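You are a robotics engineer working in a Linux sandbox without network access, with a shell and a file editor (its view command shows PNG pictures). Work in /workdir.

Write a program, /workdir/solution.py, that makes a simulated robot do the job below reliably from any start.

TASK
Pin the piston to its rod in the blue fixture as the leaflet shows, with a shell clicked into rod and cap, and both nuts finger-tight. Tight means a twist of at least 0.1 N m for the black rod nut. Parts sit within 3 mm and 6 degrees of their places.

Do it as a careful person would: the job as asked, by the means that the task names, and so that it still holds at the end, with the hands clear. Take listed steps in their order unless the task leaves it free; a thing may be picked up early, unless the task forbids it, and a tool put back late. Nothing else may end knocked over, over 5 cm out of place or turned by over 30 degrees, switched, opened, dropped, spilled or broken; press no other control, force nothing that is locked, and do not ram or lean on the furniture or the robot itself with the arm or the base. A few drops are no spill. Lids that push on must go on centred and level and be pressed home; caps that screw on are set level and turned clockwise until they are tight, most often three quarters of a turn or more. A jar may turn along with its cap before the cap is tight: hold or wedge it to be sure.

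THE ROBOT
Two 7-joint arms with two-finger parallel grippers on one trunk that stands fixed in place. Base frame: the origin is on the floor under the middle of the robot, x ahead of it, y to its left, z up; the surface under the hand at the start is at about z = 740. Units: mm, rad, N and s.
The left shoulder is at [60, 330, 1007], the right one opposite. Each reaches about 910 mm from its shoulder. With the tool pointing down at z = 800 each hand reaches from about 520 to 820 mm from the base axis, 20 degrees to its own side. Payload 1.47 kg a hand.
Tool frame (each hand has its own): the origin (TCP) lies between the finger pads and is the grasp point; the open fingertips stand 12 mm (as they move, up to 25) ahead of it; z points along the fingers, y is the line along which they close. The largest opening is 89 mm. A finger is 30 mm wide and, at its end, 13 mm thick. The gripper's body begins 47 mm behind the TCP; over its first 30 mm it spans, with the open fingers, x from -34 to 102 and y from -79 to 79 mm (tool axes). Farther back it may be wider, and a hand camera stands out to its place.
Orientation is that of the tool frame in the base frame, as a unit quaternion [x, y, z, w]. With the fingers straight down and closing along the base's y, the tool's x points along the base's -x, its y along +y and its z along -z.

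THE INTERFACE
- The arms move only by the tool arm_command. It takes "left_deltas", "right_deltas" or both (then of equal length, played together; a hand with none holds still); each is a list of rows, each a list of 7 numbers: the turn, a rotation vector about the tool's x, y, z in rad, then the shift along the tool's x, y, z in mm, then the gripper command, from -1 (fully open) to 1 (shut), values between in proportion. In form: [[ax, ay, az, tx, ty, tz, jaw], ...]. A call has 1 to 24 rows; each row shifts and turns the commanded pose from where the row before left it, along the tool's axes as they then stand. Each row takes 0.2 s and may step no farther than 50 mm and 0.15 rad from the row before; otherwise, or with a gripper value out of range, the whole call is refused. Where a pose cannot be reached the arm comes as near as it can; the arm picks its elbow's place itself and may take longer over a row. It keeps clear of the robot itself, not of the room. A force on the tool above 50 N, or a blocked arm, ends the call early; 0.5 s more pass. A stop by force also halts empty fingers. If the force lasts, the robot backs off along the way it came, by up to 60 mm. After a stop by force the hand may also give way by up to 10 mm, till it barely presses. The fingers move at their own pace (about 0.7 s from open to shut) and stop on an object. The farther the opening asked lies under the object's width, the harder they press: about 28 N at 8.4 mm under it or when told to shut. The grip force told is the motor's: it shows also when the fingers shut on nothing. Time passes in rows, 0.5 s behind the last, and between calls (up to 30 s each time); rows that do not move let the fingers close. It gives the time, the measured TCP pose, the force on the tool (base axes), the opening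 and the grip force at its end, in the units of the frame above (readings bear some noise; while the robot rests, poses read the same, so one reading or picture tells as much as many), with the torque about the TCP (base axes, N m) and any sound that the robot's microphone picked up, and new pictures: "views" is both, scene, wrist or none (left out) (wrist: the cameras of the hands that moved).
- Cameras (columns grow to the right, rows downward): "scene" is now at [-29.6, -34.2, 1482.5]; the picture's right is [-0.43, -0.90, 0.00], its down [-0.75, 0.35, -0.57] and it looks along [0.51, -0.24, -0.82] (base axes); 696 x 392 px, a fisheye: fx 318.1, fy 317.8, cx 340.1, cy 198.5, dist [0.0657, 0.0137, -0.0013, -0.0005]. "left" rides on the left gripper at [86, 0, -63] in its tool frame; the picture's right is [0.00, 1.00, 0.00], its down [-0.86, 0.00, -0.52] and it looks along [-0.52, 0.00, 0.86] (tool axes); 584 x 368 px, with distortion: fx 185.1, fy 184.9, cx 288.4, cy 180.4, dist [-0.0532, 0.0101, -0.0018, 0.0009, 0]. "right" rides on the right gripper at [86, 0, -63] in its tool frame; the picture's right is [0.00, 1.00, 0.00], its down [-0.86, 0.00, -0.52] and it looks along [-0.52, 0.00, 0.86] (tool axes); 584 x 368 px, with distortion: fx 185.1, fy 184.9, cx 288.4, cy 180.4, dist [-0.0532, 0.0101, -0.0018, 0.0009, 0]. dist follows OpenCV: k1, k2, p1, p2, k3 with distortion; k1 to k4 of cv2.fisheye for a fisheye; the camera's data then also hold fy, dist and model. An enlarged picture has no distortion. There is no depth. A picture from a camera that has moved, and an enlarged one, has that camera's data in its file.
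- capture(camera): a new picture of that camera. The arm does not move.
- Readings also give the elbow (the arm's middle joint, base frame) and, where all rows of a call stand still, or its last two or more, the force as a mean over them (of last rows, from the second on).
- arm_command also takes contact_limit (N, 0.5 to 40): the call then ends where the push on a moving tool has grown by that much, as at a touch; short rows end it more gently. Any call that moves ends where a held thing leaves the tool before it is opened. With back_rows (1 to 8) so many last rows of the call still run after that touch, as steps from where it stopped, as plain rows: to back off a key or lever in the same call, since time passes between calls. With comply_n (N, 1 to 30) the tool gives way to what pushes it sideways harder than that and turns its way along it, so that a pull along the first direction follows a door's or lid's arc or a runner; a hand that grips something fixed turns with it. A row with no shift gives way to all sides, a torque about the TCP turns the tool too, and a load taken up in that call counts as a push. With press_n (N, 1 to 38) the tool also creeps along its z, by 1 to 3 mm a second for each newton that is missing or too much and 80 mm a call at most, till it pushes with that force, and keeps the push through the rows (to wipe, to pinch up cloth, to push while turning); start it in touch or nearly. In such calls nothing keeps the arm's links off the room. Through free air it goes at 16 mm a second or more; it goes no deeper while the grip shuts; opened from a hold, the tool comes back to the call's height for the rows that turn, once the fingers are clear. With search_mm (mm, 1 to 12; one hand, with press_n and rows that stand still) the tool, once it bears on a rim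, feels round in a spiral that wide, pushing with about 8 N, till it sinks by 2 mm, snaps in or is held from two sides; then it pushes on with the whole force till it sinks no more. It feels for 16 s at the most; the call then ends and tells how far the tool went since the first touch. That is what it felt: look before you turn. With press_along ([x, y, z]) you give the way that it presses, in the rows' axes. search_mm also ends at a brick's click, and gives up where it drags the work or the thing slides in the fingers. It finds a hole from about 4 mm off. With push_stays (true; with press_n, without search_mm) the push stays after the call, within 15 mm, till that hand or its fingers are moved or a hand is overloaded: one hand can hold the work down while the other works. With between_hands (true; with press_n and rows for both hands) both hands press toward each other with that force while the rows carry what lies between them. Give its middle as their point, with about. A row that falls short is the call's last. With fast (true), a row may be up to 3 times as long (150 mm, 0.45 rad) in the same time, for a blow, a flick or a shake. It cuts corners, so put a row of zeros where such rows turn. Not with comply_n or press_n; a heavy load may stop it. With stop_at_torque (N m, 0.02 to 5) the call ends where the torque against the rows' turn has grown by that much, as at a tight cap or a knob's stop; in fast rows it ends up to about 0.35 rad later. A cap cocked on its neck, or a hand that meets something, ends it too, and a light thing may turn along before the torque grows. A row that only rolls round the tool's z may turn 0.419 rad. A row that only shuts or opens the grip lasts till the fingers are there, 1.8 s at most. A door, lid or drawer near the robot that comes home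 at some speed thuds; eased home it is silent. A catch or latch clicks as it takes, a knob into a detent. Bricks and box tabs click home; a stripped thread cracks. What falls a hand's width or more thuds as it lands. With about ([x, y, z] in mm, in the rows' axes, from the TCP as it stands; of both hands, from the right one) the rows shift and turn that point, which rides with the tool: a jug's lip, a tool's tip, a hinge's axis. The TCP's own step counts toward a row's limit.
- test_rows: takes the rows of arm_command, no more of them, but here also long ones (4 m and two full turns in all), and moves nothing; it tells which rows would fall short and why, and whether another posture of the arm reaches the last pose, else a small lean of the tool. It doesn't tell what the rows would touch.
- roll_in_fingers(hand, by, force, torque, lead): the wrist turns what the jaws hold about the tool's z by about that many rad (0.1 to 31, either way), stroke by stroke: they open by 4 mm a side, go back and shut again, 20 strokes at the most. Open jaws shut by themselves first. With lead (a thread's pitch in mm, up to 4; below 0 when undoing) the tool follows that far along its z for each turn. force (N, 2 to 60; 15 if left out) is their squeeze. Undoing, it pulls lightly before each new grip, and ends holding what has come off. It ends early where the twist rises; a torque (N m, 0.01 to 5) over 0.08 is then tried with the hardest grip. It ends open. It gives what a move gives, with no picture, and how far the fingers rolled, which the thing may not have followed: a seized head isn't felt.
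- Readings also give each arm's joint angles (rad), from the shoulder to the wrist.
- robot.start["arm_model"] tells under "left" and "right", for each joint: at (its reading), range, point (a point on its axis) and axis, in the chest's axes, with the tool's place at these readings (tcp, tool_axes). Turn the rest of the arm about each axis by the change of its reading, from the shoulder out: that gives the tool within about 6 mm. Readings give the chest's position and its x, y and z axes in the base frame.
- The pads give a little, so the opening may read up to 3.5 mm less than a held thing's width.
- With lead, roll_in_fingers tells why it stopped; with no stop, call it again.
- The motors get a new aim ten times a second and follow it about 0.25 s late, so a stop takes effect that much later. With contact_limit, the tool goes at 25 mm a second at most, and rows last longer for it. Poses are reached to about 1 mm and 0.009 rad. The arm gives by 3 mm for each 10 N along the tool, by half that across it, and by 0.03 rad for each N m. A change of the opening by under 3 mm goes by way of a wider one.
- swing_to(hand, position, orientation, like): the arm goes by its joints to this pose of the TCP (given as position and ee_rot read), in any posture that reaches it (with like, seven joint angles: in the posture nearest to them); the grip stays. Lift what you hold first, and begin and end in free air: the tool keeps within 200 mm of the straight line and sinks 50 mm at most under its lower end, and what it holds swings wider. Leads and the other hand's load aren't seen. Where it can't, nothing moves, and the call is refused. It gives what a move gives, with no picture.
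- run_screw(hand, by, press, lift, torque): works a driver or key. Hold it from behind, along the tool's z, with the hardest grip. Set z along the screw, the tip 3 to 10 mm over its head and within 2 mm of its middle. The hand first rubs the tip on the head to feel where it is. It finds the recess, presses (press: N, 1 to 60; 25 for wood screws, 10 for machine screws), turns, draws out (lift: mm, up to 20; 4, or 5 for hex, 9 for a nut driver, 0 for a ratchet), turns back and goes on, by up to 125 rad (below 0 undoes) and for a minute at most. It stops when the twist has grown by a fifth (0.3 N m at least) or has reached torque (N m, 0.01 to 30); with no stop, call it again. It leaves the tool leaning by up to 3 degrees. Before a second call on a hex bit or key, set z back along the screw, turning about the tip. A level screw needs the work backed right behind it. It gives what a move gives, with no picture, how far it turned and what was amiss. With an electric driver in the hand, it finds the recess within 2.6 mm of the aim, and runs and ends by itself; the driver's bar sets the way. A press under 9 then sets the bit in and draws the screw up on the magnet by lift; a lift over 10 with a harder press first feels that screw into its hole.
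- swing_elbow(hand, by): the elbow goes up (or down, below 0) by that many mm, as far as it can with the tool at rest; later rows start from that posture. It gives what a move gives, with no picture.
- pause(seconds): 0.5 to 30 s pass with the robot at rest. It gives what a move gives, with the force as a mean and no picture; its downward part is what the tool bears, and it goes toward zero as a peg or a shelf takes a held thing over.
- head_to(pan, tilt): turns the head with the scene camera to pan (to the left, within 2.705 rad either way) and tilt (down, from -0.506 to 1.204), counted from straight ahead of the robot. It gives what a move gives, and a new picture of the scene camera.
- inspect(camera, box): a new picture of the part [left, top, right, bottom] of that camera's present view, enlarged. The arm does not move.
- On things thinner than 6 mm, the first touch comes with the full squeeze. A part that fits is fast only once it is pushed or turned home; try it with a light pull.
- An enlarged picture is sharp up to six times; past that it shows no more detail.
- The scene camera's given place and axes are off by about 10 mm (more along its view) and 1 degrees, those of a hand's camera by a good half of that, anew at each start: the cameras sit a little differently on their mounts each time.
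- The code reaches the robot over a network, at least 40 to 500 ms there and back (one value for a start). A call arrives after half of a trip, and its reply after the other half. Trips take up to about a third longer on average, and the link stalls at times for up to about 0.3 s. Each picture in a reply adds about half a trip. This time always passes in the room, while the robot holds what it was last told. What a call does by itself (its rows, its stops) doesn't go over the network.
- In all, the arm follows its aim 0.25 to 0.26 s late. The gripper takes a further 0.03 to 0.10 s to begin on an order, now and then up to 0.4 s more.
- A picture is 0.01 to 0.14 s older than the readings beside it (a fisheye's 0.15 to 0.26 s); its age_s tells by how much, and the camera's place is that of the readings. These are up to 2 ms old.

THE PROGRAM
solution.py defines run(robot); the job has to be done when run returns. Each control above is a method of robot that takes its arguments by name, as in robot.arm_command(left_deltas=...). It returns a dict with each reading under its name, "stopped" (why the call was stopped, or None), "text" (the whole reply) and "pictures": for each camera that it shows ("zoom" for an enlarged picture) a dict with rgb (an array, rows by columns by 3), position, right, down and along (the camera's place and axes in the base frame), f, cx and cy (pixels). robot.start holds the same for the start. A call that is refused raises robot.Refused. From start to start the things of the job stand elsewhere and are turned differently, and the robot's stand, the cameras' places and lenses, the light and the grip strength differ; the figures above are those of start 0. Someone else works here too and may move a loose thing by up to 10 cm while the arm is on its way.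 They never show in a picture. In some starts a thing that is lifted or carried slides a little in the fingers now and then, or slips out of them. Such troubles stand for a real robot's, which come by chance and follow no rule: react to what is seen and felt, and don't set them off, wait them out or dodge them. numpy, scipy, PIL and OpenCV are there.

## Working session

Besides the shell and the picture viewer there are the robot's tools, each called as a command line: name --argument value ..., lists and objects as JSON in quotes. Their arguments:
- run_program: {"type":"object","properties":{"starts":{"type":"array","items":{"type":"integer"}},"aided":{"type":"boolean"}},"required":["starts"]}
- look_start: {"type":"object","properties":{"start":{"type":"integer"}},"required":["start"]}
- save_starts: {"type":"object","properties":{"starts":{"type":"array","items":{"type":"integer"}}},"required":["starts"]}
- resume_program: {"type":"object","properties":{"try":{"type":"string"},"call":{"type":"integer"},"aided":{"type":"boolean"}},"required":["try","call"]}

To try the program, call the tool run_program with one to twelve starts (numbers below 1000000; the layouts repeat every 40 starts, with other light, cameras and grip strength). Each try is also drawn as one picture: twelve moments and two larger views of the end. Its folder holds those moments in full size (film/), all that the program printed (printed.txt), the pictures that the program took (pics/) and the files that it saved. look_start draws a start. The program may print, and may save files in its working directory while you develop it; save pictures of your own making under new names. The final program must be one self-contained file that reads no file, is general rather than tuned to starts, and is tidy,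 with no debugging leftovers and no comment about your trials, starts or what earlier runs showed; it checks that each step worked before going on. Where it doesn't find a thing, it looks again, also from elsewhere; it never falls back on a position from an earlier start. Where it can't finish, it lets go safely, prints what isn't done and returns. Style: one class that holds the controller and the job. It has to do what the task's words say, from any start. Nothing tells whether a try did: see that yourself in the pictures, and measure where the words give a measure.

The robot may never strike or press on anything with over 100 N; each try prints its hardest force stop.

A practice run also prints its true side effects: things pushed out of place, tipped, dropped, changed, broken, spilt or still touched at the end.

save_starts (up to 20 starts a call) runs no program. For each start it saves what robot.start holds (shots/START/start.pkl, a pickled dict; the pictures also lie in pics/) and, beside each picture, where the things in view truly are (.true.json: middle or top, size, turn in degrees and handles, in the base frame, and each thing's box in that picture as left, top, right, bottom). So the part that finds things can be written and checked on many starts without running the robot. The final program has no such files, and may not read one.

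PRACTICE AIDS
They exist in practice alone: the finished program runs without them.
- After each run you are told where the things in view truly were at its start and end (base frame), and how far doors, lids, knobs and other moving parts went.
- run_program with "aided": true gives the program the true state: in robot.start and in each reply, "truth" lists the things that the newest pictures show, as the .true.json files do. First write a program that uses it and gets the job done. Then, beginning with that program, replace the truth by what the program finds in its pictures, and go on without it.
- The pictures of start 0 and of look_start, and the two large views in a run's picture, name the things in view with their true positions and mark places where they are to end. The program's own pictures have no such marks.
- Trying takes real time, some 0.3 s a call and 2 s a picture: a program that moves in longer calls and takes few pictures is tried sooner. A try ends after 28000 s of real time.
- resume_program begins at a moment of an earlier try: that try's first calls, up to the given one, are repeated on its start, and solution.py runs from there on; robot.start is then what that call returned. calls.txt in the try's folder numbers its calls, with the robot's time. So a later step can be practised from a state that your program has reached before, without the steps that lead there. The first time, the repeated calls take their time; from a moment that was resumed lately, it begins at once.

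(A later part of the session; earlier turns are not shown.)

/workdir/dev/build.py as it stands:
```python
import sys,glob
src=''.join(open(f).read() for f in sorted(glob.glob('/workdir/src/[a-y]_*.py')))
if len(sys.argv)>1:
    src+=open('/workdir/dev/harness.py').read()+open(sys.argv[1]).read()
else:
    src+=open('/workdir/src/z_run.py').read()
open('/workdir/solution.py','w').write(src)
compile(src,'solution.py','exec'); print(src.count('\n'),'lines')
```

```bash
cd /workdir && cat src/g_steps.py src/h_whole.py src/z_run.py
```

```text
    # ------------------------------------------------------------ fitting parts

    def placed(self, place):
        """The part that has been brought to a place, if any."""
        return next((part for part in self.parts if part.place == place), None)

    def spare(self, name):
        """A loose part of that name, if possible one that is in sight."""
        return min((part for part in self.loose(seen=False) if part.name == name), key=lambda part: part.pose is None)

    def fetch(self, part, place, path, grips=None, host=None):
        """Clears a path of loose things and brings the part to its start."""
        paths = np.array([path])
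        swept = densify(paths, 15)
        for other in [other for other in self.loose() if other not in (part, host) and
                      clearance(swept, part.kind.boxes, gather([(other.kind.boxes, other.pose)])).min() < 8]:
            self.clear_away(other)
        if part.place:
            self.take_back(part, path, grips)
        elif not self.bring(part, paths, grips):
            raise RuntimeError(f'the {part.name} cannot be gripped as it must be')
        self.check_grip()
        try:
            self.carry(paths)
        finally:
            if norm((self.load() - path[0])[:2, 3]) < 20:   # should it slip here, it may fall into its place
                part.place, part.pose = place, path[-1]
        self.check_grip()

    def insert(self, pose, along, mouth, enough):
        """Slides the held part along a direction to within enough of a pose.

        Where it meets the rim at the mouth, so far before that pose, it is tried again a little aside.
        """
        def left():
            return (pose - self.load())[:3, 3] @ along

        for up, aside in 1.4 * np.array([(0, 0), (1, 0), (-1, 0), (0, 1), (0, -1), (1, 1), (1, -1), (-1, 1), (-1, -1)]):
            target = frame(up * np.cross(along, pose[:3, Y]) + aside * pose[:3, Y]) @ pose
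            self.glide(self.aim(frame(-(mouth + 4) * along) @ target))
            if self.feel(self.aim(target), 5) and enough < left() < mouth - 4:
                self.feel(self.aim(target), 12)
            if left() < enough:
                return
            self.move(frame((left() - mouth - 4) * along) @ self.aimed, step=5)
            self.check_load()
            self.check_grip()
        raise RuntimeError(f'the {self.held.name} does not go in')

    def confirm(self, part, spread, moves):
        """Gives the pose of a part that was brought to its place; if it is not there, it counts as loose again."""
        seen = self.measure(part, spread, moves)
        if seen.share < 0.65:
            part.pose, part.place, self.surveyed = None, None, False
            raise RuntimeError(f'the {part.name} is not where it was set')
        return seen.pose

    def sits(self, part, seat):
        """Whether a look shows the part on its seat; it is sought all along its way in."""
        if not part.place:
            return False
        way_in, spread, limits = SEATS[part.name]
        stances = [(azimuth, tilt, distance) for distance in (210, 260) for tilt in (45, 30) for azimuth in (0, -25)]
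        self.face(apply(seat, part.kind.middle), stances)
        part.pose = seat
        part.pose = self.confirm(part, spread, densify(np.array([[np.eye(4), shift(*way_in)]]), 7)[0])
        error = abs(untwist(inv(seat) @ part.pose))
        return (np.r_[error[:3], np.degrees(error[3:])] < limits).all()

    def leave(self, part, seat):
        """Lets go of the part and makes sure that it sits."""
        self.release()
        self.back_off()
        if not self.sits(part, seat):
            raise RuntimeError(f'the {part.name} does not sit right')

    def join(self, host, part, pose):
        host.kind = joined(host.kind, part.kind, pose)
        self.parts.remove(part)

    # ------------------------------------------------------------ the leaflet's steps

    def make_room(self):
        """Moves aside the parts that could hardly be got at once the rod stands in the fixture."""
        loose = self.loose()
        self.parts += [Record(kind=part.kind, pose=self.bench @ seat) for part, seat in
                       ((self.piston, PISTON_SEAT), (self.rod, ROD_SEAT))]
        costs = [self.picks(part, loose).cost for part in loose]
        del self.parts[-2:]
        for part, cost in zip(loose, costs):
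            if part.name in ('cap', 'shell', 'nut') and (cost < 11).sum() < 3:
                self.clear_away(part)
                self.survey()

    def seat_piston(self):
        piston, seat = self.piston, self.bench @ PISTON_SEAT
        if self.sits(piston, seat):
            return
        self.fetch(piston, 'at the stop', [seat @ shift(-75, 0, 42), seat @ shift(-62, 0, 2), seat @ shift(-1, 0, 1.5)])
        self.move(self.aim(seat @ shift(-62, 0, 2)), step=15)
        self.glide(self.aim(seat @ shift(-35, 0, 1.8)))
        self.feel(self.aim(seat @ shift(-5, 0, 1.8)), 12, step=4)
        self.feel(shift(z=-5) @ self.aimed, 3, step=1)
        self.feel(shift(x=12) @ self.aimed, 8, step=1)
        if offset(self.load(), seat)[0] > 6:
            raise RuntimeError('the piston does not come to its stop')
        self.leave(piston, seat)

    def seat_rod(self):
        rod, seat = self.rod, self.bench @ ROD_SEAT
        if self.sits(rod, seat):
            return
        if self.mishaps and not rod.place:
            self.seat_piston()
        self.fetch(rod, 'on the arms', [seat @ shift(-50, 0, 52), seat @ shift(0, 0, 45), seat])
        self.move(self.aim(seat @ shift(0, 0, 45)), step=15)
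        x, y, _ = apply(inv(seat), self.piston.pose[:3, 3])
        for aside in (0, 1.3, -1.3, 2.6, -2.6):
            lean = turn(Y, -np.degrees((x + aside) / ROD_LENGTH))
            self.glide(self.aim(seat @ shift(0, y / 2, 32) @ lean))
            if not self.feel(self.aim(seat @ shift(0, y / 2, 14) @ lean), 4):
                break
        self.feel(self.aim(seat @ shift(0, y / 2, -4) @ lean), 6)
        if offset(self.load(), seat)[0] > 3:
            self.check_load()
        if offset(self.load(), seat)[0] > 5:
            raise RuntimeError('the rod does not go down between the bosses')
        self.leave(rod, seat)

    def pin_seat(self):
        return frame(apply(self.piston.pose @ inv(PISTON_SEAT), PIN_SEAT[:3, 3]), self.bench[:3, :3])

    def seat_pin(self):
        pin, seat = self.pin, self.pin_seat() @ shift(-24)
        if self.sits(pin, seat):
            return
        self.fetch(pin, 'in the bore', [seat @ shift(-63, 0, 20), seat @ shift(-48), seat @ shift(-1)], 'end')
        self.move(self.aim(seat @ shift(-48)), step=15)
        self.insert(seat, seat[:3, X], mouth=34, enough=5)
        self.leave(pin, seat)

    def push_pin(self):
        pin, seat = self.pin, self.pin_seat()
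        push = self.approach(pin, [pin.pose @ shift(-12), seat @ shift(-6.5)], pin_pushes())
        self.glide(self.way_out[0])
        self.way_out.append(self.way_out[0] @ shift(z=-STANDOFF))
        self.feel(seat @ shift(6.5) @ push, 15)
        pushed = self.tool() @ inv(push)
        self.back_off()
        if apply(inv(seat), pushed[:3, 3])[X] < -4.5:
            raise RuntimeError('the pin does not go home')
        pin.pose = seat

    def set_shell(self, host, spread):
        shell, below = self.spare('shell'), host.pose
        self.fetch(shell, host.name, [below @ shift(z=70), below @ shift(z=6.5)], 'edges', host)
        host.pose = below
        self.locate(host, spread)
        self.glide(self.aim(host.pose @ shift(z=15)))
        self.snapped = False
        self.feel(self.aim(host.pose), 3, step=1)
        if offset(self.load(), host.pose)[0] > 12:
            raise RuntimeError(f'the shell does not go into the {host.name}')
        self.release()
        self.back_off()

    def click_shell(self, host, spread):
        """Sets a shell into the hollow of the rod or the cap and presses it home with the shut fingertips."""
        if not self.placed(host.name):
            self.set_shell(host, spread)
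        shell = self.placed(host.name)
        shell.pose = host.pose @ shift(z=1)
        press = self.approach(shell, lowering(host.pose[None])[0], presses(SHELL_DEPTH))
        self.locate(host, spread)
        shell.pose = host.pose @ shift(z=1)
        self.confirm(shell, (1, 1, 1, 5, 1, 1), [np.eye(4)])
        for force in (5, 8, 14, 20, 8, 30):
            self.glide(host.pose @ shift(z=8) @ press)
            self.feel(host.pose @ shift(z=-5 - force / 3) @ press, force)
            self.move(*self.way_out, step=15)
            self.locate(host, spread)
            if self.snapped:
                self.join(host, shell, np.eye(4))
                return
        raise RuntimeError(f'the shell has not clicked into the {host.name}')

    def line_rod(self):
        self.click_shell(self.rod, HUNG)

    def line_cap(self):
        cap = self.cap
        if cap.pose is None:
            raise RuntimeError('the cap is not to be seen')
        if not self.placed(cap.name):
            shell = self.spare('shell')
            edges = [grip for grip in shell.kind.grips if grip.name == 'edges']
            costs = [self.options(shell, lowering(shift(z=height) @ cap.pose[None]), grips).cost.min()
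                     for height, grips in ((6.5, edges), (0, presses(SHELL_DEPTH)))]
            if cap.pose[Z, Z] < 0.9 or max(costs) > 12:
                self.clear_away(cap)
                self.survey()
        self.click_shell(cap, ON_TABLE)

    def seat_cap(self):
        cap, rod = self.cap, self.rod
        if not self.sits(cap, rod.pose @ OVERTURNED):
            self.fetch(cap, 'on the studs', [shift(z=60) @ rod.pose @ OVERTURNED, rod.pose @ OVERTURNED])
            self.locate(rod, HUNG)
            self.insert(shift(z=-4) @ rod.pose @ OVERTURNED, -rod.pose[:3, Z], mouth=STUD_LENGTH + 4, enough=6.5)
            self.leave(cap, rod.pose @ OVERTURNED)
        self.join(rod, cap, OVERTURNED)

    def nut_seat(self, stud):
        return self.rod.pose @ shift(0, STUD_SPREAD if stud == 'left' else -STUD_SPREAD, CAP_HEIGHT)

    def set_nut(self, stud):
        """Slips a nut over the stud's tip, down to where the thread begins."""
        nut = self.spare('nut')
        self.fetch(nut, stud, [self.nut_seat(stud) @ shift(z=height) for height in (LIFT, THREAD)], 'flats')
        self.locate(self.rod, HUNG)
        start = self.nut_seat(stud) @ shift(z=THREAD)
        self.glide(self.aim(start @ shift(z=10)))
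        self.feel(self.aim(start @ shift(z=-4)), 2, step=1)
        if (self.load() - start)[Z, 3] > 2:
            self.press((0, 0, -1), 4, 0.6, search_mm=4)
            if (self.load() - start)[Z, 3] > 2.5:
                raise RuntimeError(f'the nut does not go onto the {stud} stud')
        self.release()
        self.back_off()
        nut.pose = start

    def settle_nut(self, stud):
        """Taps a nut that may have come to lie askew on the stud's tip, so that it slides down to the thread."""
        top = self.nut_seat(stud) @ shift(z=THREAD + NUT_HEIGHT)
        press = self.approach(self.placed(stud), lowering(top[None])[0], presses(0))
        self.feel(top @ shift(z=-2) @ press, 3)
        self.back_off()

    def nut_height(self, stud):
        """How high the nut on this stud is seen above the cap."""
        moves = [shift(z=height) @ turn(Z, angle) for height in (0, -4, 4) for angle in (0, 20, 40)]
        return (self.confirm(self.placed(stud), (0.7, 0.7, 2, 0.3, 0.3, 20), moves) - self.nut_seat(stud))[Z, 3]

    def screw_nut(self, stud):
        """Runs a nut down its stud until the twist at the wrist shows that it is tight."""
        if not self.placed(stud):
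            self.set_nut(stud)
        elif self.mishaps:
            self.settle_nut(stud)
        nut, seat = self.placed(stud), self.nut_seat(stud)
        flats = [grip for grip in nut.kind.grips if grip.name == 'flats']
        grip = self.approach(nut, lowering(nut.pose[None])[0], flats)
        height = self.nut_height(stud)
        if abs(height - (nut.pose - seat)[Z, 3]) < 2.5:
            height = (nut.pose - seat)[Z, 3]
        self.glide(seat @ shift(z=height + 12) @ grip)
        for _ in range(6):
            if self.feel(seat @ shift(z=height) @ grip, 5):
                raise RuntimeError(f'the fingers met something on their way to the {stud} nut')
            self.act('roll_in_fingers', hand='right', by=min(18, (height + 1) * 2 * np.pi / PITCH), lead=PITCH,
                     torque=TIGHT)
            height = max(0.0, height - self.reply['fingers rolled'] * PITCH / (2 * np.pi))
            nut.pose, report = seat @ shift(z=height), self.reply['text']
            if 'stopped' in report:
                break
        self.set_gap(24)
        self.back_off()
        if self.nut_height(stud) > 2.5 or 'rose to the torque' not in report:
            raise RuntimeError(f'the {stud} nut is not tight')
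        nut.pose = seat

    # ------------------------------------------------------------ the whole job

    def get_ready(self):
        self.find_bench()
        self.park_left_arm()
        self.calibrate()

    def tidy_up(self):
        """Looks round, and lays parts that have fallen onto something back on the mat, the topmost first."""
        for _ in range(3):
            strays = sorted(self.survey(), key=lambda part: -apply(part.pose, part.kind.middle)[Z])
            if not any(part.pose is not None and self.clear_away(part, nested=False) for part in strays):
                return

    def attempt(self, step):
        """Tries a step until it works, freeing the hand and looking round again after each mishap."""
        for self.mishaps in range(TRIES):
            try:
                if step != self.get_ready:
                    self.recover()
                    self.tidy_up()
                step()
                return True
            except Exception as trouble:
                print(f'Trouble: {trouble}.')
                self.distrust_grip()
        return False

    def stand_clear(self):
        """Lets go of what is still held and lifts the hand well away from the work."""
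        for _ in range(3):
            try:
                self.recover()
                self.overlook(*LOOKOUTS[0])
                return
            except Exception as trouble:
                print(f'Trouble: {trouble}.')
        self.held = None
        self.set_gap(WIDEST)

    def work(self):
        steps = {'finding the fixture': self.get_ready, 'making room': self.make_room,
                 'seating the piston': self.seat_piston,
                 'hanging the rod': self.seat_rod, 'setting the pin in': self.seat_pin,
                 'pushing the pin home': self.push_pin, "clicking in the rod's shell": self.line_rod,
                 "clicking in the cap's shell": self.line_cap, 'fitting the cap': self.seat_cap,
                 'tightening the left nut': lambda: self.screw_nut('left'),
                 'tightening the right nut': lambda: self.screw_nut('right'),
                 'checking the left nut': lambda: self.screw_nut('left')}
        left = list(steps)
        while left and self.attempt(steps[left[0]]):
            left.pop(0)
        if self.bench is not None:
            self.stand_clear()
        print(f"Not done: {', '.join(left)}." if left else 'The job is done.')


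def run(robot):
    PistonJob(robot).work()
```

```bash
cd /workdir && python3 dev/build.py && python3 -m py_compile solution.py && awk 'length>120' solution.py | wc -l; grep -n "open(\|pickle\|truth\|imwrite\|import " solution.py; python3 -m pyflakes solution.py 2>/dev/null; cp solution.py dev/final_a.py; md5sum solution.py
```

```text
2269 lines
0
7:from functools import lru_cache
8:from types import SimpleNamespace as Record
10:import cv2
11:import numpy as np
12:from numpy.linalg import inv, norm
13:from scipy.spatial.transform import Rotation
c3476de267af29fb6e886451b7986cd5  solution.py
```

run_program --starts '[124,125,126,127,128,129,130,131,132,133,134,135]'

```text
start 124: the program ran to its end; ended at 1205 s after 727 calls; force stops 0; side effects: none; picture: runs/040_start124/film.png
truly, at the start (base frame, mm): piston middle [299.0, -342.0, 765.0], turned -149.0 degrees; connecting rod middle [541.0, -143.0, 750.0], turned -87.0 degrees; piston pin middle [410.0, -371.0, 767.0], turned -90.0 degrees; rod cap middle [472.0, -47.0, 754.0], turned -169.0 degrees; bearing shell middle [362.0, -166.0, 750.0], turned -100.0 degrees; bearing shell middle [342.0, -101.0, 750.0], turned -73.0 degrees; black rod nut middle [418.0, -246.0, 745.0], turned -45.0 degrees; black rod nut middle [348.0, -230.0, 745.0], turned 108.0 degrees; air line plug middle [380.0, 28.0, 746.0], turned 90.0 degrees; air line plug middle [420.0, 28.0, 746.0], turned 90.0 degrees; air line plug middle [340.0, 28.0, 746.0], turned 90.0 degrees; air line plug middle [460.0, 28.0, 746.0], turned 90.0 degrees; air line plug middle [300.0, 28.0, 746.0], turned 90.0 degrees
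truly, at the end (base frame, mm): piston middle [550.0, -272.0, 769.0], turned -90.0 degrees; connecting rod middle [550.0, -272.0, 847.0], turned -91.0 degrees; piston pin middle [551.0, -272.0, 771.0], turned -91.0 degrees; rod cap middle [551.0, -272.0, 908.0], turned 89.0 degrees; bearing shell middle [550.0, -272.0, 883.0], turned -91.0 degrees; bearing shell middle [551.0, -272.0, 904.0], turned -91.0 degrees; black rod nut middle [550.0, -304.0, 926.0], turned -114.0 degrees; black rod nut middle [551.0, -240.0, 926.0], turned -52.0 degrees; valve bridge middle [415.0, 530.0, 748.0], turned -86.0 degrees; piston and rod leaflet middle [774.0, -251.0, 953.0], turned -90.0 degrees; valve bridge middle [415.0, 580.0, 748.0], turned -94.0 degrees; rocker shaft middle [565.0, 510.0, 753.0], turned -90.0 degrees; air line plug middle [420.0, 28.0, 746.0], turned 90.0 degrees; air line plug middle [380.0, 28.0, 746.0], turned 90.0 degrees; air line plug middle [460.0, 28.0, 746.0], turned 90.0 degrees; black valve spring middle [385.0, 662.0, 761.0], turned 60.0 degrees
Trouble: the pin has slipped.
The job is done.

start 125: the program ran to its end; ended at 1376 s after 687 calls; force stops 0; side effects: none; picture: runs/040_start125/film.png
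truly, at the start (base frame, mm): piston middle [413.0, -284.0, 765.0], turned -169.0 degrees; connecting rod middle [543.0, -101.0, 750.0], turned -97.0 degrees; piston pin middle [410.0, -371.0, 767.0], turned -90.0 degrees; rod cap middle [397.0, -157.0, 754.0], turned -115.0 degrees; bearing shell middle [293.0, -82.0, 750.0], turned -95.0 degrees; bearing shell middle [335.0, -217.0, 750.0], turned -73.0 degrees; black rod nut middle [564.0, -393.0, 745.0], turned 30.0 degrees; black rod nut middle [413.0, -41.0, 745.0], turned -41.0 degrees; air line plug middle [300.0, 28.0, 746.0], turned 90.0 degrees; air line plug middle [340.0, 28.0, 746.0], turned 90.0 degrees; air line plug middle [380.0, 28.0, 746.0], turned 90.0 degrees; air line plug middle [420.0, 28.0, 746.0], turned 90.0 degrees; air line plug middle [460.0, 28.0, 746.0], turned 90.0 degrees
truly, at the end (base frame, mm): piston middle [550.0, -272.0, 769.0], turned -91.0 degrees; connecting rod middle [550.0, -271.0, 847.0], turned -91.0 degrees; piston pin middle [550.0, -272.0, 771.0], turned 89.0 degrees; rod cap middle [551.0, -271.0, 908.0], turned 89.0 degrees; bearing shell middle [551.0, -271.0, 904.0], turned 89.0 degrees; bearing shell middle [550.0, -271.0, 883.0], turned 89.0 degrees; black rod nut middle [550.0, -303.0, 926.0], turned 73.0 degrees; black rod nut middle [551.0, -239.0, 926.0], turned 6.0 degrees; valve bridge middle [415.0, 530.0, 748.0], turned -86.0 degrees; piston and rod leaflet middle [783.0, -243.0, 953.0], turned -89.0 degrees; valve bridge middle [415.0, 580.0, 748.0], turned -94.0 degrees; rocker shaft middle [565.0, 510.0, 753.0], turned -90.0 degrees; air line plug middle [420.0, 28.0, 746.0], turned 90.0 degrees; air line plug middle [380.0, 28.0, 746.0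], turned 90.0 degrees; air line plug middle [460.0, 28.0, 746.0], turned 90.0 degrees; black valve spring middle [385.0, 662.0, 761.0], turned 60.0 degrees
Trouble: the cap has slipped.
Trouble: the nut has slipped.
The job is done.

start 126: the program ran to its end; ended at 1329 s after 675 calls; force stops 0; side effects: none; picture: runs/040_start126/film.png
truly, at the start (base frame, mm): piston middle [554.0, -239.0, 765.0], turned 45.0 degrees; connecting rod middle [677.0, -98.0, 750.0], turned -72.0 degrees; piston pin middle [510.0, -372.0, 767.0], turned -90.0 degrees; rod cap middle [495.0, -64.0, 754.0], turned -117.0 degrees; bearing shell middle [497.0, -146.0, 750.0], turned -115.0 degrees; bearing shell middle [415.0, -302.0, 750.0], turned -58.0 degrees; black rod nut middle [440.0, -362.0, 745.0], turned 125.0 degrees; black rod nut middle [427.0, -434.0, 745.0], turned 50.0 degrees; air line plug middle [400.0, 28.0, 746.0], turned 90.0 degrees; air line plug middle [440.0, 28.0, 746.0], turned 90.0 degrees; air line plug middle [480.0, 28.0, 746.0], turned 90.0 degrees
truly, at the end (base frame, mm): piston middle [650.0, -272.0, 769.0], turned 90.0 degrees; connecting rod middle [650.0, -272.0, 847.0], turned -91.0 degrees; piston pin middle [651.0, -272.0, 771.0], turned 90.0 degrees; rod cap middle [649.0, -271.0, 908.0], turned -91.0 degrees; bearing shell middle [649.0, -271.0, 904.0], turned -91.0 degrees; bearing shell middle [650.0, -272.0, 883.0], turned -91.0 degrees; black rod nut middle [649.0, -304.0, 926.0], turned 128.0 degrees; black rod nut middle [650.0, -240.0, 926.0], turned 9.0 degrees; piston and rod leaflet middle [885.0, -260.0, 953.0], turned -89.0 degrees; valve bridge middle [515.0, 530.0, 748.0], turned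 -86.0 degrees; valve bridge middle [515.0, 580.0, 748.0], turned -94.0 degrees; air line plug middle [520.0, 28.0, 746.0], turned 90.0 degrees; air line plug middle [480.0, 28.0, 746.0], turned 90.0 degrees; air line plug middle [560.0, 28.0, 746.0], turned 90.0 degrees; air line plug middle [440.0, 28.0, 746.0], turned 90.0 degrees
Trouble: the cap has slipped.
Trouble: the nut has slipped.
Trouble: the nut has slipped.
The job is done.

start 127: the program ran to its end; ended at 1139 s after 615 calls; force stops 0; side effects: none; picture: runs/040_start127/film.png
truly, at the start (base frame, mm): piston middle [412.0, -385.0, 765.0], turned 167.0 degrees; connecting rod middle [624.0, -89.0, 750.0], turned -69.0 degrees; piston pin middle [510.0, -372.0, 767.0], turned -90.0 degrees; rod cap middle [514.0, -240.0, 754.0], turned 127.0 degrees; bearing shell middle [433.0, -32.0, 750.0], turned -92.0 degrees; bearing shell middle [429.0, -207.0, 750.0], turned -114.0 degrees; black rod nut middle [447.0, -130.0, 745.0], turned 94.0 degrees; black rod nut middle [565.0, -343.0, 745.0], turned -159.0 degrees; air line plug middle [480.0, 28.0, 746.0], turned 90.0 degrees; air line plug middle [440.0, 28.0, 746.0], turned 90.0 degrees; air line plug middle [520.0, 28.0, 746.0], turned 90.0 degrees; air line plug middle [400.0, 28.0, 746.0], turned 90.0 degrees; air line plug middle [560.0, 28.0, 746.0], turned 90.0 degrees
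truly, at the end (base frame, mm): piston middle [650.0, -272.0, 769.0], turned -90.0 degrees; connecting rod middle [650.0, -272.0, 847.0], turned -91.0 degrees; piston pin middle [651.0, -272.0, 771.0], turned 89.0 degrees; rod cap middle [650.0, -271.0, 908.0], turned -91.0 degrees; bearing shell middle [650.0, -271.0, 904.0], turned 89.0 degrees; bearing shell middle [650.0, -272.0, 883.0], turned -91.0 degrees; black rod nut middle [650.0, -240.0, 926.0], turned 68.0 degrees; black rod nut middle [649.0, -304.0, 926.0], turned -52.0 degrees; piston and rod leaflet middle [877.0, -256.0, 953.0], turned -90.0 degrees; valve bridge middle [515.0, 530.0, 748.0], turned -86.0 degrees; valve bridge middle [515.0, 580.0, 748.0], turned -94.0 degrees; air line plug middle [520.0, 28.0, 746.0], turned 90.0 degrees; air line plug middle [480.0, 28.0, 746.0], turned 90.0 degrees; air line plug middle [560.0, 28.0, 746.0], turned 90.0 degrees; air line plug middle [440.0, 28.0, 746.0], turned 90.0 degrees
Trouble: the cap is not where it should be.
The job is done.

start 128: the program ran to its end; ended at 1424 s after 670 calls; force stops 0; side effects: none; picture: runs/040_start128/film.png
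truly, at the start (base frame, mm): piston middle [469.0, -302.0, 765.0], turned -167.0 degrees; connecting rod middle [615.0, -126.0, 750.0], turned -70.0 degrees; piston pin middle [460.0, -422.0, 767.0], turned -90.0 degrees; rod cap middle [513.0, -227.0, 754.0], turned 3.0 degrees; bearing shell middle [358.0, -118.0, 750.0], turned -119.0 degrees; bearing shell middle [386.0, -229.0, 750.0], turned -90.0 degrees; black rod nut middle [475.0, -491.0, 745.0], turned -99.0 degrees; black rod nut middle [451.0, -124.0, 745.0], turned 23.0 degrees; air line plug middle [350.0, -22.0, 746.0], turned 90.0 degrees; air line plug middle [390.0, -22.0, 746.0], turned 90.0 degrees; air line plug middle [430.0, -22.0, 746.0], turned 90.0 degrees; air line plug middle [470.0, -22.0, 746.0], turned 90.0 degrees; air line plug middle [510.0, -22.0, 746.0], turned 90.0 degrees
truly, at the end (base frame, mm): piston middle [600.0, -322.0, 769.0], turned -90.0 degrees; connecting rod middle [600.0, -322.0, 847.0], turned -91.0 degrees; piston pin middle [601.0, -322.0, 771.0], turned 90.0 degrees; rod cap middle [600.0, -322.0, 908.0], turned -91.0 degrees; bearing shell middle [600.0, -322.0, 904.0], turned 89.0 degrees; bearing shell middle [600.0, -322.0, 883.0], turned -91.0 degrees; black rod nut middle [599.0, -354.0, 926.0], turned -112.0 degrees; black rod nut middle [600.0, -290.0, 926.0], turned -52.0 degrees; valve bridge middle [465.0, 480.0, 748.0], turned -86.0 degrees; valve bridge middle [465.0, 530.0, 748.0], turned -94.0 degrees; piston and rod leaflet middle [833.0, -316.0, 953.0], turned -90.0 degrees; black valve spring middle [435.0, 612.0, 761.0], turned 60.0 degrees; rocker shaft middle [615.0, 460.0, 753.0], turned -90.0 degrees; air line plug middle [470.0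, -22.0, 746.0], turned 90.0 degrees; air line plug middle [430.0, -22.0, 746.0], turned 90.0 degrees; air line plug middle [510.0, -22.0, 746.0], turned 90.0 degrees
Trouble: the rod has slipped.
Trouble: the nut has slipped.
The job is done.

start 129: the program ran to its end; ended at 1118 s after 569 calls; force stops 0; side effects: none; picture: runs/040_start129/film.png
truly, at the start (base frame, mm): piston middle [528.0, -307.0, 765.0], turned 115.0 degrees; connecting rod middle [680.0, -186.0, 750.0], turned -83.0 degrees; piston pin middle [510.0, -421.0, 767.0], turned -90.0 degrees; rod cap middle [418.0, -428.0, 754.0], turned 121.0 degrees; bearing shell middle [435.0, -95.0, 750.0], turned -83.0 degrees; bearing shell middle [407.0, -231.0, 750.0], turned -95.0 degrees; black rod nut middle [496.0, -115.0, 745.0], turned -52.0 degrees; black rod nut middle [604.0, -83.0, 745.0], turned -164.0 degrees; air line plug middle [480.0, -22.0, 746.0], turned 90.0 degrees; air line plug middle [440.0, -22.0, 746.0], turned 90.0 degrees; air line plug middle [520.0, -22.0, 746.0], turned 90.0 degrees; air line plug middle [400.0, -22.0, 746.0], turned 90.0 degrees; air line plug middle [560.0, -22.0, 746.0], turned 90.0 degrees; piston and rod leaflet middle [871.0, -310.0, 953.0], turned -91.0 degrees
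truly, at the end (base frame, mm): piston middle [650.0, -322.0, 769.0], turned 90.0 degrees; connecting rod middle [650.0, -322.0, 847.0], turned -91.0 degrees; piston pin middle [651.0, -322.0, 772.0], turned 89.0 degrees; rod cap middle [650.0, -323.0, 908.0], turned 89.0 degrees; bearing shell middle [650.0, -323.0, 904.0], turned -90.0 degrees; bearing shell middle [650.0, -322.0, 883.0], turned -91.0 degrees; black rod nut middle [651.0, -290.0, 926.0], turned -112.0 degrees; black rod nut middle [650.0, -354.0, 926.0], turned -172.0 degrees; valve bridge middle [515.0, 480.0, 748.0], turned -86.0 degrees; piston and rod leaflet middle [871.0, -310.0, 953.0], turned -91.0 degrees; valve bridge middle [515.0, 530.0, 748.0], turned -94.0 degrees; black valve spring middle [485.0, 612.0, 761.0], turned 60.0 degrees; air line plug middle [520.0, -22.0, 746.0], turned 90.0 degrees; air line plug middle [480.0, -22.0, 746.0], turned 90.0 degrees; air line plug middle [560.0, -22.0, 746.0], turned 90.0 degrees; air line plug middle [440.0, -22.0, 746.0], turned 90.0 degrees
Trouble: the shell has slipped.
The job is done.

start 130: the program ran to its end; ended at 1420 s after 864 calls; force stops 0; side effects: none; picture: runs/040_start130/film.png
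truly, at the start (base frame, mm): piston middle [527.0, -210.0, 765.0], turned 86.0 degrees; connecting rod middle [727.0, -109.0, 750.0], turned -88.0 degrees; piston pin middle [560.0, -372.0, 767.0], turned -90.0 degrees; rod cap middle [519.0, -113.0, 754.0], turned -73.0 degrees; bearing shell middle [450.0, -109.0, 750.0], turned -89.0 degrees; bearing shell middle [478.0, -299.0, 750.0], turned -70.0 degrees; black rod nut middle [497.0, -373.0, 745.0], turned 146.0 degrees; black rod nut middle [670.0, -361.0, 745.0], turned 89.0 degrees; air line plug middle [450.0, 28.0, 746.0], turned 90.0 degrees; air line plug middle [490.0, 28.0, 746.0], turned 90.0 degrees
truly, at the end (base frame, mm): piston middle [700.0, -272.0, 769.0], turned 91.0 degrees; connecting rod middle [700.0, -272.0, 847.0], turned -90.0 degrees; piston pin middle [701.0, -272.0, 771.0], turned 90.0 degrees; rod cap middle [661.0, -237.0, 761.0], turned 50.0 degrees; bearing shell middle [658.0, -235.0, 760.0], turned 50.0 degrees; bearing shell middle [700.0, -272.0, 883.0], turned -90.0 degrees; black rod nut middle [497.0, -373.0, 745.0], turned 146.0 degrees; black rod nut middle [670.0, -361.0, 745.0], turned 89.0 degrees; piston and rod leaflet middle [929.0, -242.0, 953.0], turned -91.0 degrees; valve bridge middle [565.0, 530.0, 748.0], turned -86.0 degrees; air line plug middle [570.0, 28.0, 746.0], turned 90.0 degrees; air line plug middle [530.0, 28.0, 746.0], turned 90.0 degrees; air line plug middle [610.0, 28.0, 746.0], turned 90.0 degrees; valve bridge middle [565.0, 580.0, 748.0], turned -94.0 degrees; air line plug middle [490.0, 28.0, 746.0], turned 90.0 degrees
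Trouble: the rod has slipped.
Trouble: the cap has slipped.
Trouble: the cap is not where it should be.
Trouble: the cap has slipped.
Trouble: the cap has slipped.
Trouble: the cap has slid in the fingers.
Trouble: the cap has slipped.
Trouble: the cap has slipped.
Trouble: the cap is not to be seen.
Trouble: the cap is not to be seen.
Trouble: the cap is not to be seen.
Not done: fitting the cap, tightening the left nut, tightening the right nut, checking the left nut.

start 131: the program ran to its end; ended at 1292 s after 574 calls; force stops 0; side effects: none; picture: runs/040_start131/film.png
truly, at the start (base frame, mm): piston middle [477.0, -362.0, 765.0], turned 173.0 degrees; connecting rod middle [628.0, -206.0, 750.0], turned -90.0 degrees; piston pin middle [510.0, -472.0, 767.0], turned -90.0 degrees; rod cap middle [629.0, -110.0, 754.0], turned -38.0 degrees; bearing shell middle [379.0, -208.0, 750.0], turned -88.0 degrees; bearing shell middle [414.0, -211.0, 750.0], turned -85.0 degrees; black rod nut middle [647.0, -497.0, 745.0], turned -83.0 degrees; black rod nut middle [440.0, -259.0, 745.0], turned -97.0 degrees; air line plug middle [480.0, -72.0, 746.0], turned 90.0 degrees; air line plug middle [440.0, -72.0, 746.0], turned 90.0 degrees; air line plug middle [520.0, -72.0, 746.0], turned 90.0 degrees; air line plug middle [400.0, -72.0, 746.0], turned 90.0 degrees; air line plug middle [560.0, -72.0, 746.0], turned 90.0 degrees; air line chart middle [877.0, 97.0, 953.0], turned -90.0 degrees
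truly, at the end (base frame, mm): piston middle [650.0, -372.0, 769.0], turned -90.0 degrees; connecting rod middle [650.0, -372.0, 847.0], turned -91.0 degrees; piston pin middle [651.0, -372.0, 771.0], turned -91.0 degrees; rod cap middle [650.0, -373.0, 908.0], turned 89.0 degrees; bearing shell middle [650.0, -373.0, 904.0], turned 90.0 degrees; bearing shell middle [650.0, -372.0, 883.0], turned -91.0 degrees; black rod nut middle [649.0, -404.0, 926.0], turned 130.0 degrees; black rod nut middle [650.0, -340.0, 926.0], turned -111.0 degrees; valve bridge middle [515.0, 430.0, 748.0], turned -86.0 degrees; piston and rod leaflet middle [869.0, -340.0, 953.0], turned -90.0 degrees; valve bridge middle [515.0, 480.0, 748.0], turned -94.0 degrees; black valve spring middle [485.0, 562.0, 761.0], turned 60.0 degrees; black valve spring middle [485.0, 619.0, 761.0], turned 10.0 degrees; air line plug middle [520.0, -72.0, 746.0], turned 90.0 degrees; air line plug middle [480.0, -72.0, 746.0], turned 90.0 degrees; air line plug middle [560.0, -72.0, 746.0], turned 90.0 degrees
The job is done.

start 132: the program ran to its end; ended at 1335 s after 704 calls; force stops 0; side effects: none; picture: runs/040_start132/film.png
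truly, at the start (base frame, mm): piston middle [427.0, -462.0, 765.0], turned 67.0 degrees; connecting rod middle [565.0, -141.0, 750.0], turned -90.0 degrees; piston pin middle [410.0, -372.0, 767.0], turned -90.0 degrees; rod cap middle [389.0, -50.0, 754.0], turned 170.0 degrees; bearing shell middle [296.0, -44.0, 750.0], turned -96.0 degrees; bearing shell middle [377.0, -283.0, 750.0], turned -127.0 degrees; black rod nut middle [406.0, -209.0, 745.0], turned -49.0 degrees; black rod nut middle [360.0, -141.0, 745.0], turned 9.0 degrees; air line plug middle [380.0, 28.0, 746.0], turned 90.0 degrees; air line plug middle [420.0, 28.0, 746.0], turned 90.0 degrees; air line plug middle [340.0, 28.0, 746.0], turned 90.0 degrees; air line plug middle [460.0, 28.0, 746.0], turned 90.0 degrees; air line plug middle [300.0, 28.0, 746.0], turned 90.0 degrees
truly, at the end (base frame, mm): piston middle [550.0, -272.0, 769.0], turned 89.0 degrees; connecting rod middle [550.0, -272.0, 847.0], turned -91.0 degrees; piston pin middle [551.0, -272.0, 771.0], turned 89.0 degrees; rod cap middle [551.0, -272.0, 908.0], turned -91.0 degrees; bearing shell middle [551.0, -272.0, 904.0], turned -91.0 degrees; bearing shell middle [550.0, -272.0, 883.0], turned -91.0 degrees; black rod nut middle [549.0, -304.0, 926.0], turned -112.0 degrees; black rod nut middle [550.0, -240.0, 926.0], turned -51.0 degrees; valve bridge middle [415.0, 530.0, 748.0], turned -86.0 degrees; piston and rod leaflet middle [779.0, -245.0, 953.0], turned -90.0 degrees; valve bridge middle [415.0, 580.0, 748.0], turned -94.0 degrees; rocker shaft middle [565.0, 510.0, 753.0], turned -90.0 degrees; air line plug middle [420.0, 28.0, 746.0], turned 90.0 degrees; air line plug middle [380.0, 28.0, 746.0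], turned 90.0 degrees; air line plug middle [460.0, 28.0, 746.0], turned 90.0 degrees; black valve spring middle [385.0, 662.0, 761.0], turned 60.0 degrees
Trouble: the piston is not where it should be.
The job is done.

start 133: the program ran to its end; ended at 1350 s after 770 calls; force stops 0; side effects: none; picture: runs/040_start133/film.png
truly, at the start (base frame, mm): piston middle [425.0, -266.0, 765.0], turned -95.0 degrees; connecting rod middle [553.0, -89.0, 750.0], turned -105.0 degrees; piston pin middle [410.0, -371.0, 767.0], turned -90.0 degrees; rod cap middle [413.0, -84.0, 754.0], turned 112.0 degrees; bearing shell middle [320.0, -84.0, 750.0], turned -83.0 degrees; bearing shell middle [339.0, -161.0, 750.0], turned -116.0 degrees; black rod nut middle [398.0, -166.0, 745.0], turned -88.0 degrees; black rod nut middle [335.0, -353.0, 745.0], turned 176.0 degrees; air line plug middle [380.0, 28.0, 746.0], turned 90.0 degrees; air line plug middle [420.0, 28.0, 746.0], turned 90.0 degrees; air line plug middle [340.0, 28.0, 746.0], turned 90.0 degrees; air line plug middle [460.0, 28.0, 746.0], turned 90.0 degrees; air line plug middle [300.0, 28.0, 746.0], turned 90.0 degrees
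truly, at the end (base frame, mm): piston middle [550.0, -272.0, 769.0], turned -90.0 degrees; connecting rod middle [550.0, -273.0, 847.0], turned -91.0 degrees; piston pin middle [551.0, -272.0, 772.0], turned 90.0 degrees; rod cap middle [550.0, -273.0, 908.0], turned -91.0 degrees; bearing shell middle [550.0, -273.0, 904.0], turned 89.0 degrees; bearing shell middle [550.0, -273.0, 883.0], turned -91.0 degrees; black rod nut middle [551.0, -241.0, 926.0], turned -113.0 degrees; black rod nut middle [550.0, -305.0, 926.0], turned 127.0 degrees; valve bridge middle [415.0, 530.0, 748.0], turned -86.0 degrees; piston and rod leaflet middle [780.0, -265.0, 953.0], turned -91.0 degrees; valve bridge middle [415.0, 580.0, 748.0], turned -94.0 degrees; rocker shaft middle [565.0, 510.0, 753.0], turned -90.0 degrees; air line plug middle [420.0, 28.0, 746.0], turned 90.0 degrees; air line plug middle [380.0, 28.0, 746.0], turned 90.0 degrees; air line plug middle [460.0, 28.0, 746.0], turned 90.0 degrees; air line plug middle [340.0, 28.0, 746.0], turned 90.0 degrees
Trouble: the piston does not show in the hand.
Trouble: the cap has slipped.
Trouble: the cap has slipped.
The job is done.

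start 134: the program ran to its end; ended at 1229 s after 678 calls; force stops 0; side effects: none; picture: runs/040_start134/film.png
truly, at the start (base frame, mm): piston middle [597.0, -605.0, 765.0], turned 80.0 degrees; connecting rod middle [551.0, -266.0, 750.0], turned -67.0 degrees; piston pin middle [460.0, -522.0, 767.0], turned -90.0 degrees; rod cap middle [436.0, -414.0, 754.0], turned 86.0 degrees; bearing shell middle [389.0, -252.0, 750.0], turned -80.0 degrees; bearing shell middle [487.0, -415.0, 750.0], turned -58.0 degrees; black rod nut middle [409.0, -171.0, 745.0], turned -166.0 degrees; black rod nut middle [524.0, -365.0, 745.0], turned 20.0 degrees; air line plug middle [350.0, -122.0, 746.0], turned 90.0 degrees; air line plug middle [390.0, -122.0, 746.0], turned 90.0 degrees; air line plug middle [430.0, -122.0, 746.0], turned 90.0 degrees; air line plug middle [470.0, -122.0, 746.0], turned 90.0 degrees; air line plug middle [510.0, -122.0, 746.0], turned 90.0 degrees
truly, at the end (base frame, mm): piston middle [600.0, -422.0, 769.0], turned 90.0 degrees; connecting rod middle [600.0, -423.0, 847.0], turned -91.0 degrees; piston pin middle [601.0, -422.0, 771.0], turned -90.0 degrees; rod cap middle [600.0, -423.0, 908.0], turned -91.0 degrees; bearing shell middle [600.0, -423.0, 904.0], turned 89.0 degrees; bearing shell middle [600.0, -423.0, 883.0], turned -90.0 degrees; black rod nut middle [600.0, -391.0, 926.0], turned 69.0 degrees; black rod nut middle [599.0, -455.0, 926.0], turned -112.0 degrees; valve bridge middle [465.0, 380.0, 748.0], turned -86.0 degrees; valve bridge middle [465.0, 430.0, 748.0], turned -94.0 degrees; black valve spring middle [435.0, 512.0, 761.0], turned 60.0 degrees; black valve spring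 middle [435.0, 569.0, 761.0], turned 10.0 degrees; piston and rod leaflet middle [827.0, -404.0, 953.0], turned -88.0 degrees; black valve spring middle [435.0, 626.0, 761.0], turned -40.0 degrees; rocker shaft middle [615.0, 360.0, 753.0], turned -90.0 degrees; air line plug middle [470.0, -122.0, 746.0], turned 90.0 degrees
Trouble: the shell has slipped.
Trouble: the piston has slipped.
Trouble: the piston has slipped.
The job is done.

start 135: the program ran to its end; ended at 1115 s after 563 calls; force stops 0; side effects: none; picture: runs/040_start135/film.png
truly, at the start (base frame, mm): piston middle [511.0, -373.0, 765.0], turned 116.0 degrees; connecting rod middle [599.0, -224.0, 750.0], turned -119.0 degrees; piston pin middle [510.0, -471.0, 767.0], turned -90.0 degrees; rod cap middle [432.0, -501.0, 754.0], turned -58.0 degrees; bearing shell middle [468.0, -194.0, 750.0], turned -87.0 degrees; bearing shell middle [412.0, -321.0, 750.0], turned -114.0 degrees; black rod nut middle [405.0, -267.0, 745.0], turned -7.0 degrees; black rod nut middle [592.0, -537.0, 745.0], turned 8.0 degrees; air line plug middle [440.0, -72.0, 746.0], turned 90.0 degrees; air line plug middle [480.0, -72.0, 746.0], turned 90.0 degrees; air line plug middle [400.0, -72.0, 746.0], turned 90.0 degrees; air line plug middle [520.0, -72.0, 746.0], turned 90.0 degrees; air line plug middle [560.0, -72.0, 746.0], turned 90.0 degrees
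truly, at the end (base frame, mm): piston middle [650.0, -372.0, 769.0], turned 90.0 degrees; connecting rod middle [650.0, -372.0, 847.0], turned -91.0 degrees; piston pin middle [651.0, -372.0, 771.0], turned -90.0 degrees; rod cap middle [650.0, -371.0, 908.0], turned -91.0 degrees; bearing shell middle [650.0, -372.0, 883.0], turned -91.0 degrees; bearing shell middle [650.0, -371.0, 904.0], turned -91.0 degrees; black rod nut middle [651.0, -340.0, 926.0], turned -53.0 degrees; black rod nut middle [650.0, -404.0, 926.0], turned 10.0 degrees; valve bridge middle [515.0, 430.0, 748.0], turned -86.0 degrees; valve bridge middle [515.0, 480.0, 748.0], turned -94.0 degrees; piston and rod leaflet middle [876.0, -353.0, 953.0], turned -89.0 degrees; black valve spring middle [485.0, 562.0, 761.0], turned 60.0 degrees; air line plug middle [520.0, -72.0, 746.0], turned 90.0 degrees; air line plug middle [480.0, -72.0, 746.0], turned 90.0 degrees; air line plug middle [560.0, -72.0, 746.0], turned 90.0 degrees; air line plug middle [440.0, -72.0, 746.0], turned 90.0 degrees
The job is done.
```

```bash
cd /workdir && ls runs/040_start130 runs/040_start130/film; ls runs/040_start130/pics | wc -l; head -5 runs/040_start130/calls.txt | cut -c1-300; grep -n "left the tool\|thud" runs/040_start130/calls.txt | cut -c1-260; cat dev/seg.sh dev/drops.sh
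```

```text
runs/040_start130:
calls.txt
film
film.png
pics
printed.txt
solution.py

runs/040_start130/film:
00_0s.png
01_38s.png
02_109s.png
03_176s.png
04_249s.png
05_350s.png
06_483s.png
07_670s.png
08_871s.png
09_1083s.png
10_1281s.png
11_1420s.png
468
1 4.5 s arm_command
2 8.0 s arm_command
3 9.4 s swing_to
4 10.8 s swing_to
5 12.3 s swing_to
#!/bin/bash
# usage: seg.sh RUN FROM TO : all trace lines between two call numbers
sed 's/  */ /g; s/; the commanded pose[^|]*//; s/\[ /[/g; s/ \]/]/g; s/, .press_along.: \[[^]]*\]//; s/.contact_limit.: /lim /; s/stopped in row/row/' runs/$1/trace.txt | awk -v a=$2 -v b=$3 '{ if (match($0,/^ ?\[[0-9]+\]/)) { n=substr($0,RSTART,RLENGTH); gsub(/[^0-9]/,"",n); cur=n+0 } if (cur>=a && cur<=b && $0 !~ /inspect/) print }' | cut -c1-${W:-200}
#!/bin/bash
for d in $(ls -d runs/$1_start* | sort -t t -k3 -n); do echo "== ${d#*start}"; grep -E "^DROP|^LANDED|^HUNT|Trouble|Not done|is done|Error|^  \[" $d/trace.txt | awk '/^  \[/{n=$1; next} {print n, $0}' | grep -v "has slipped" | sed -E 's/  +/ /g; s/\.[0-9]+//g; s/Trouble: (the )?//; s/Not done.*/NOT DONE/' | uniq -f1 -c | sed -E 's/^ *1 //; s/^ *([0-9]+) /x\1 /' | cut -c1-170; done
```

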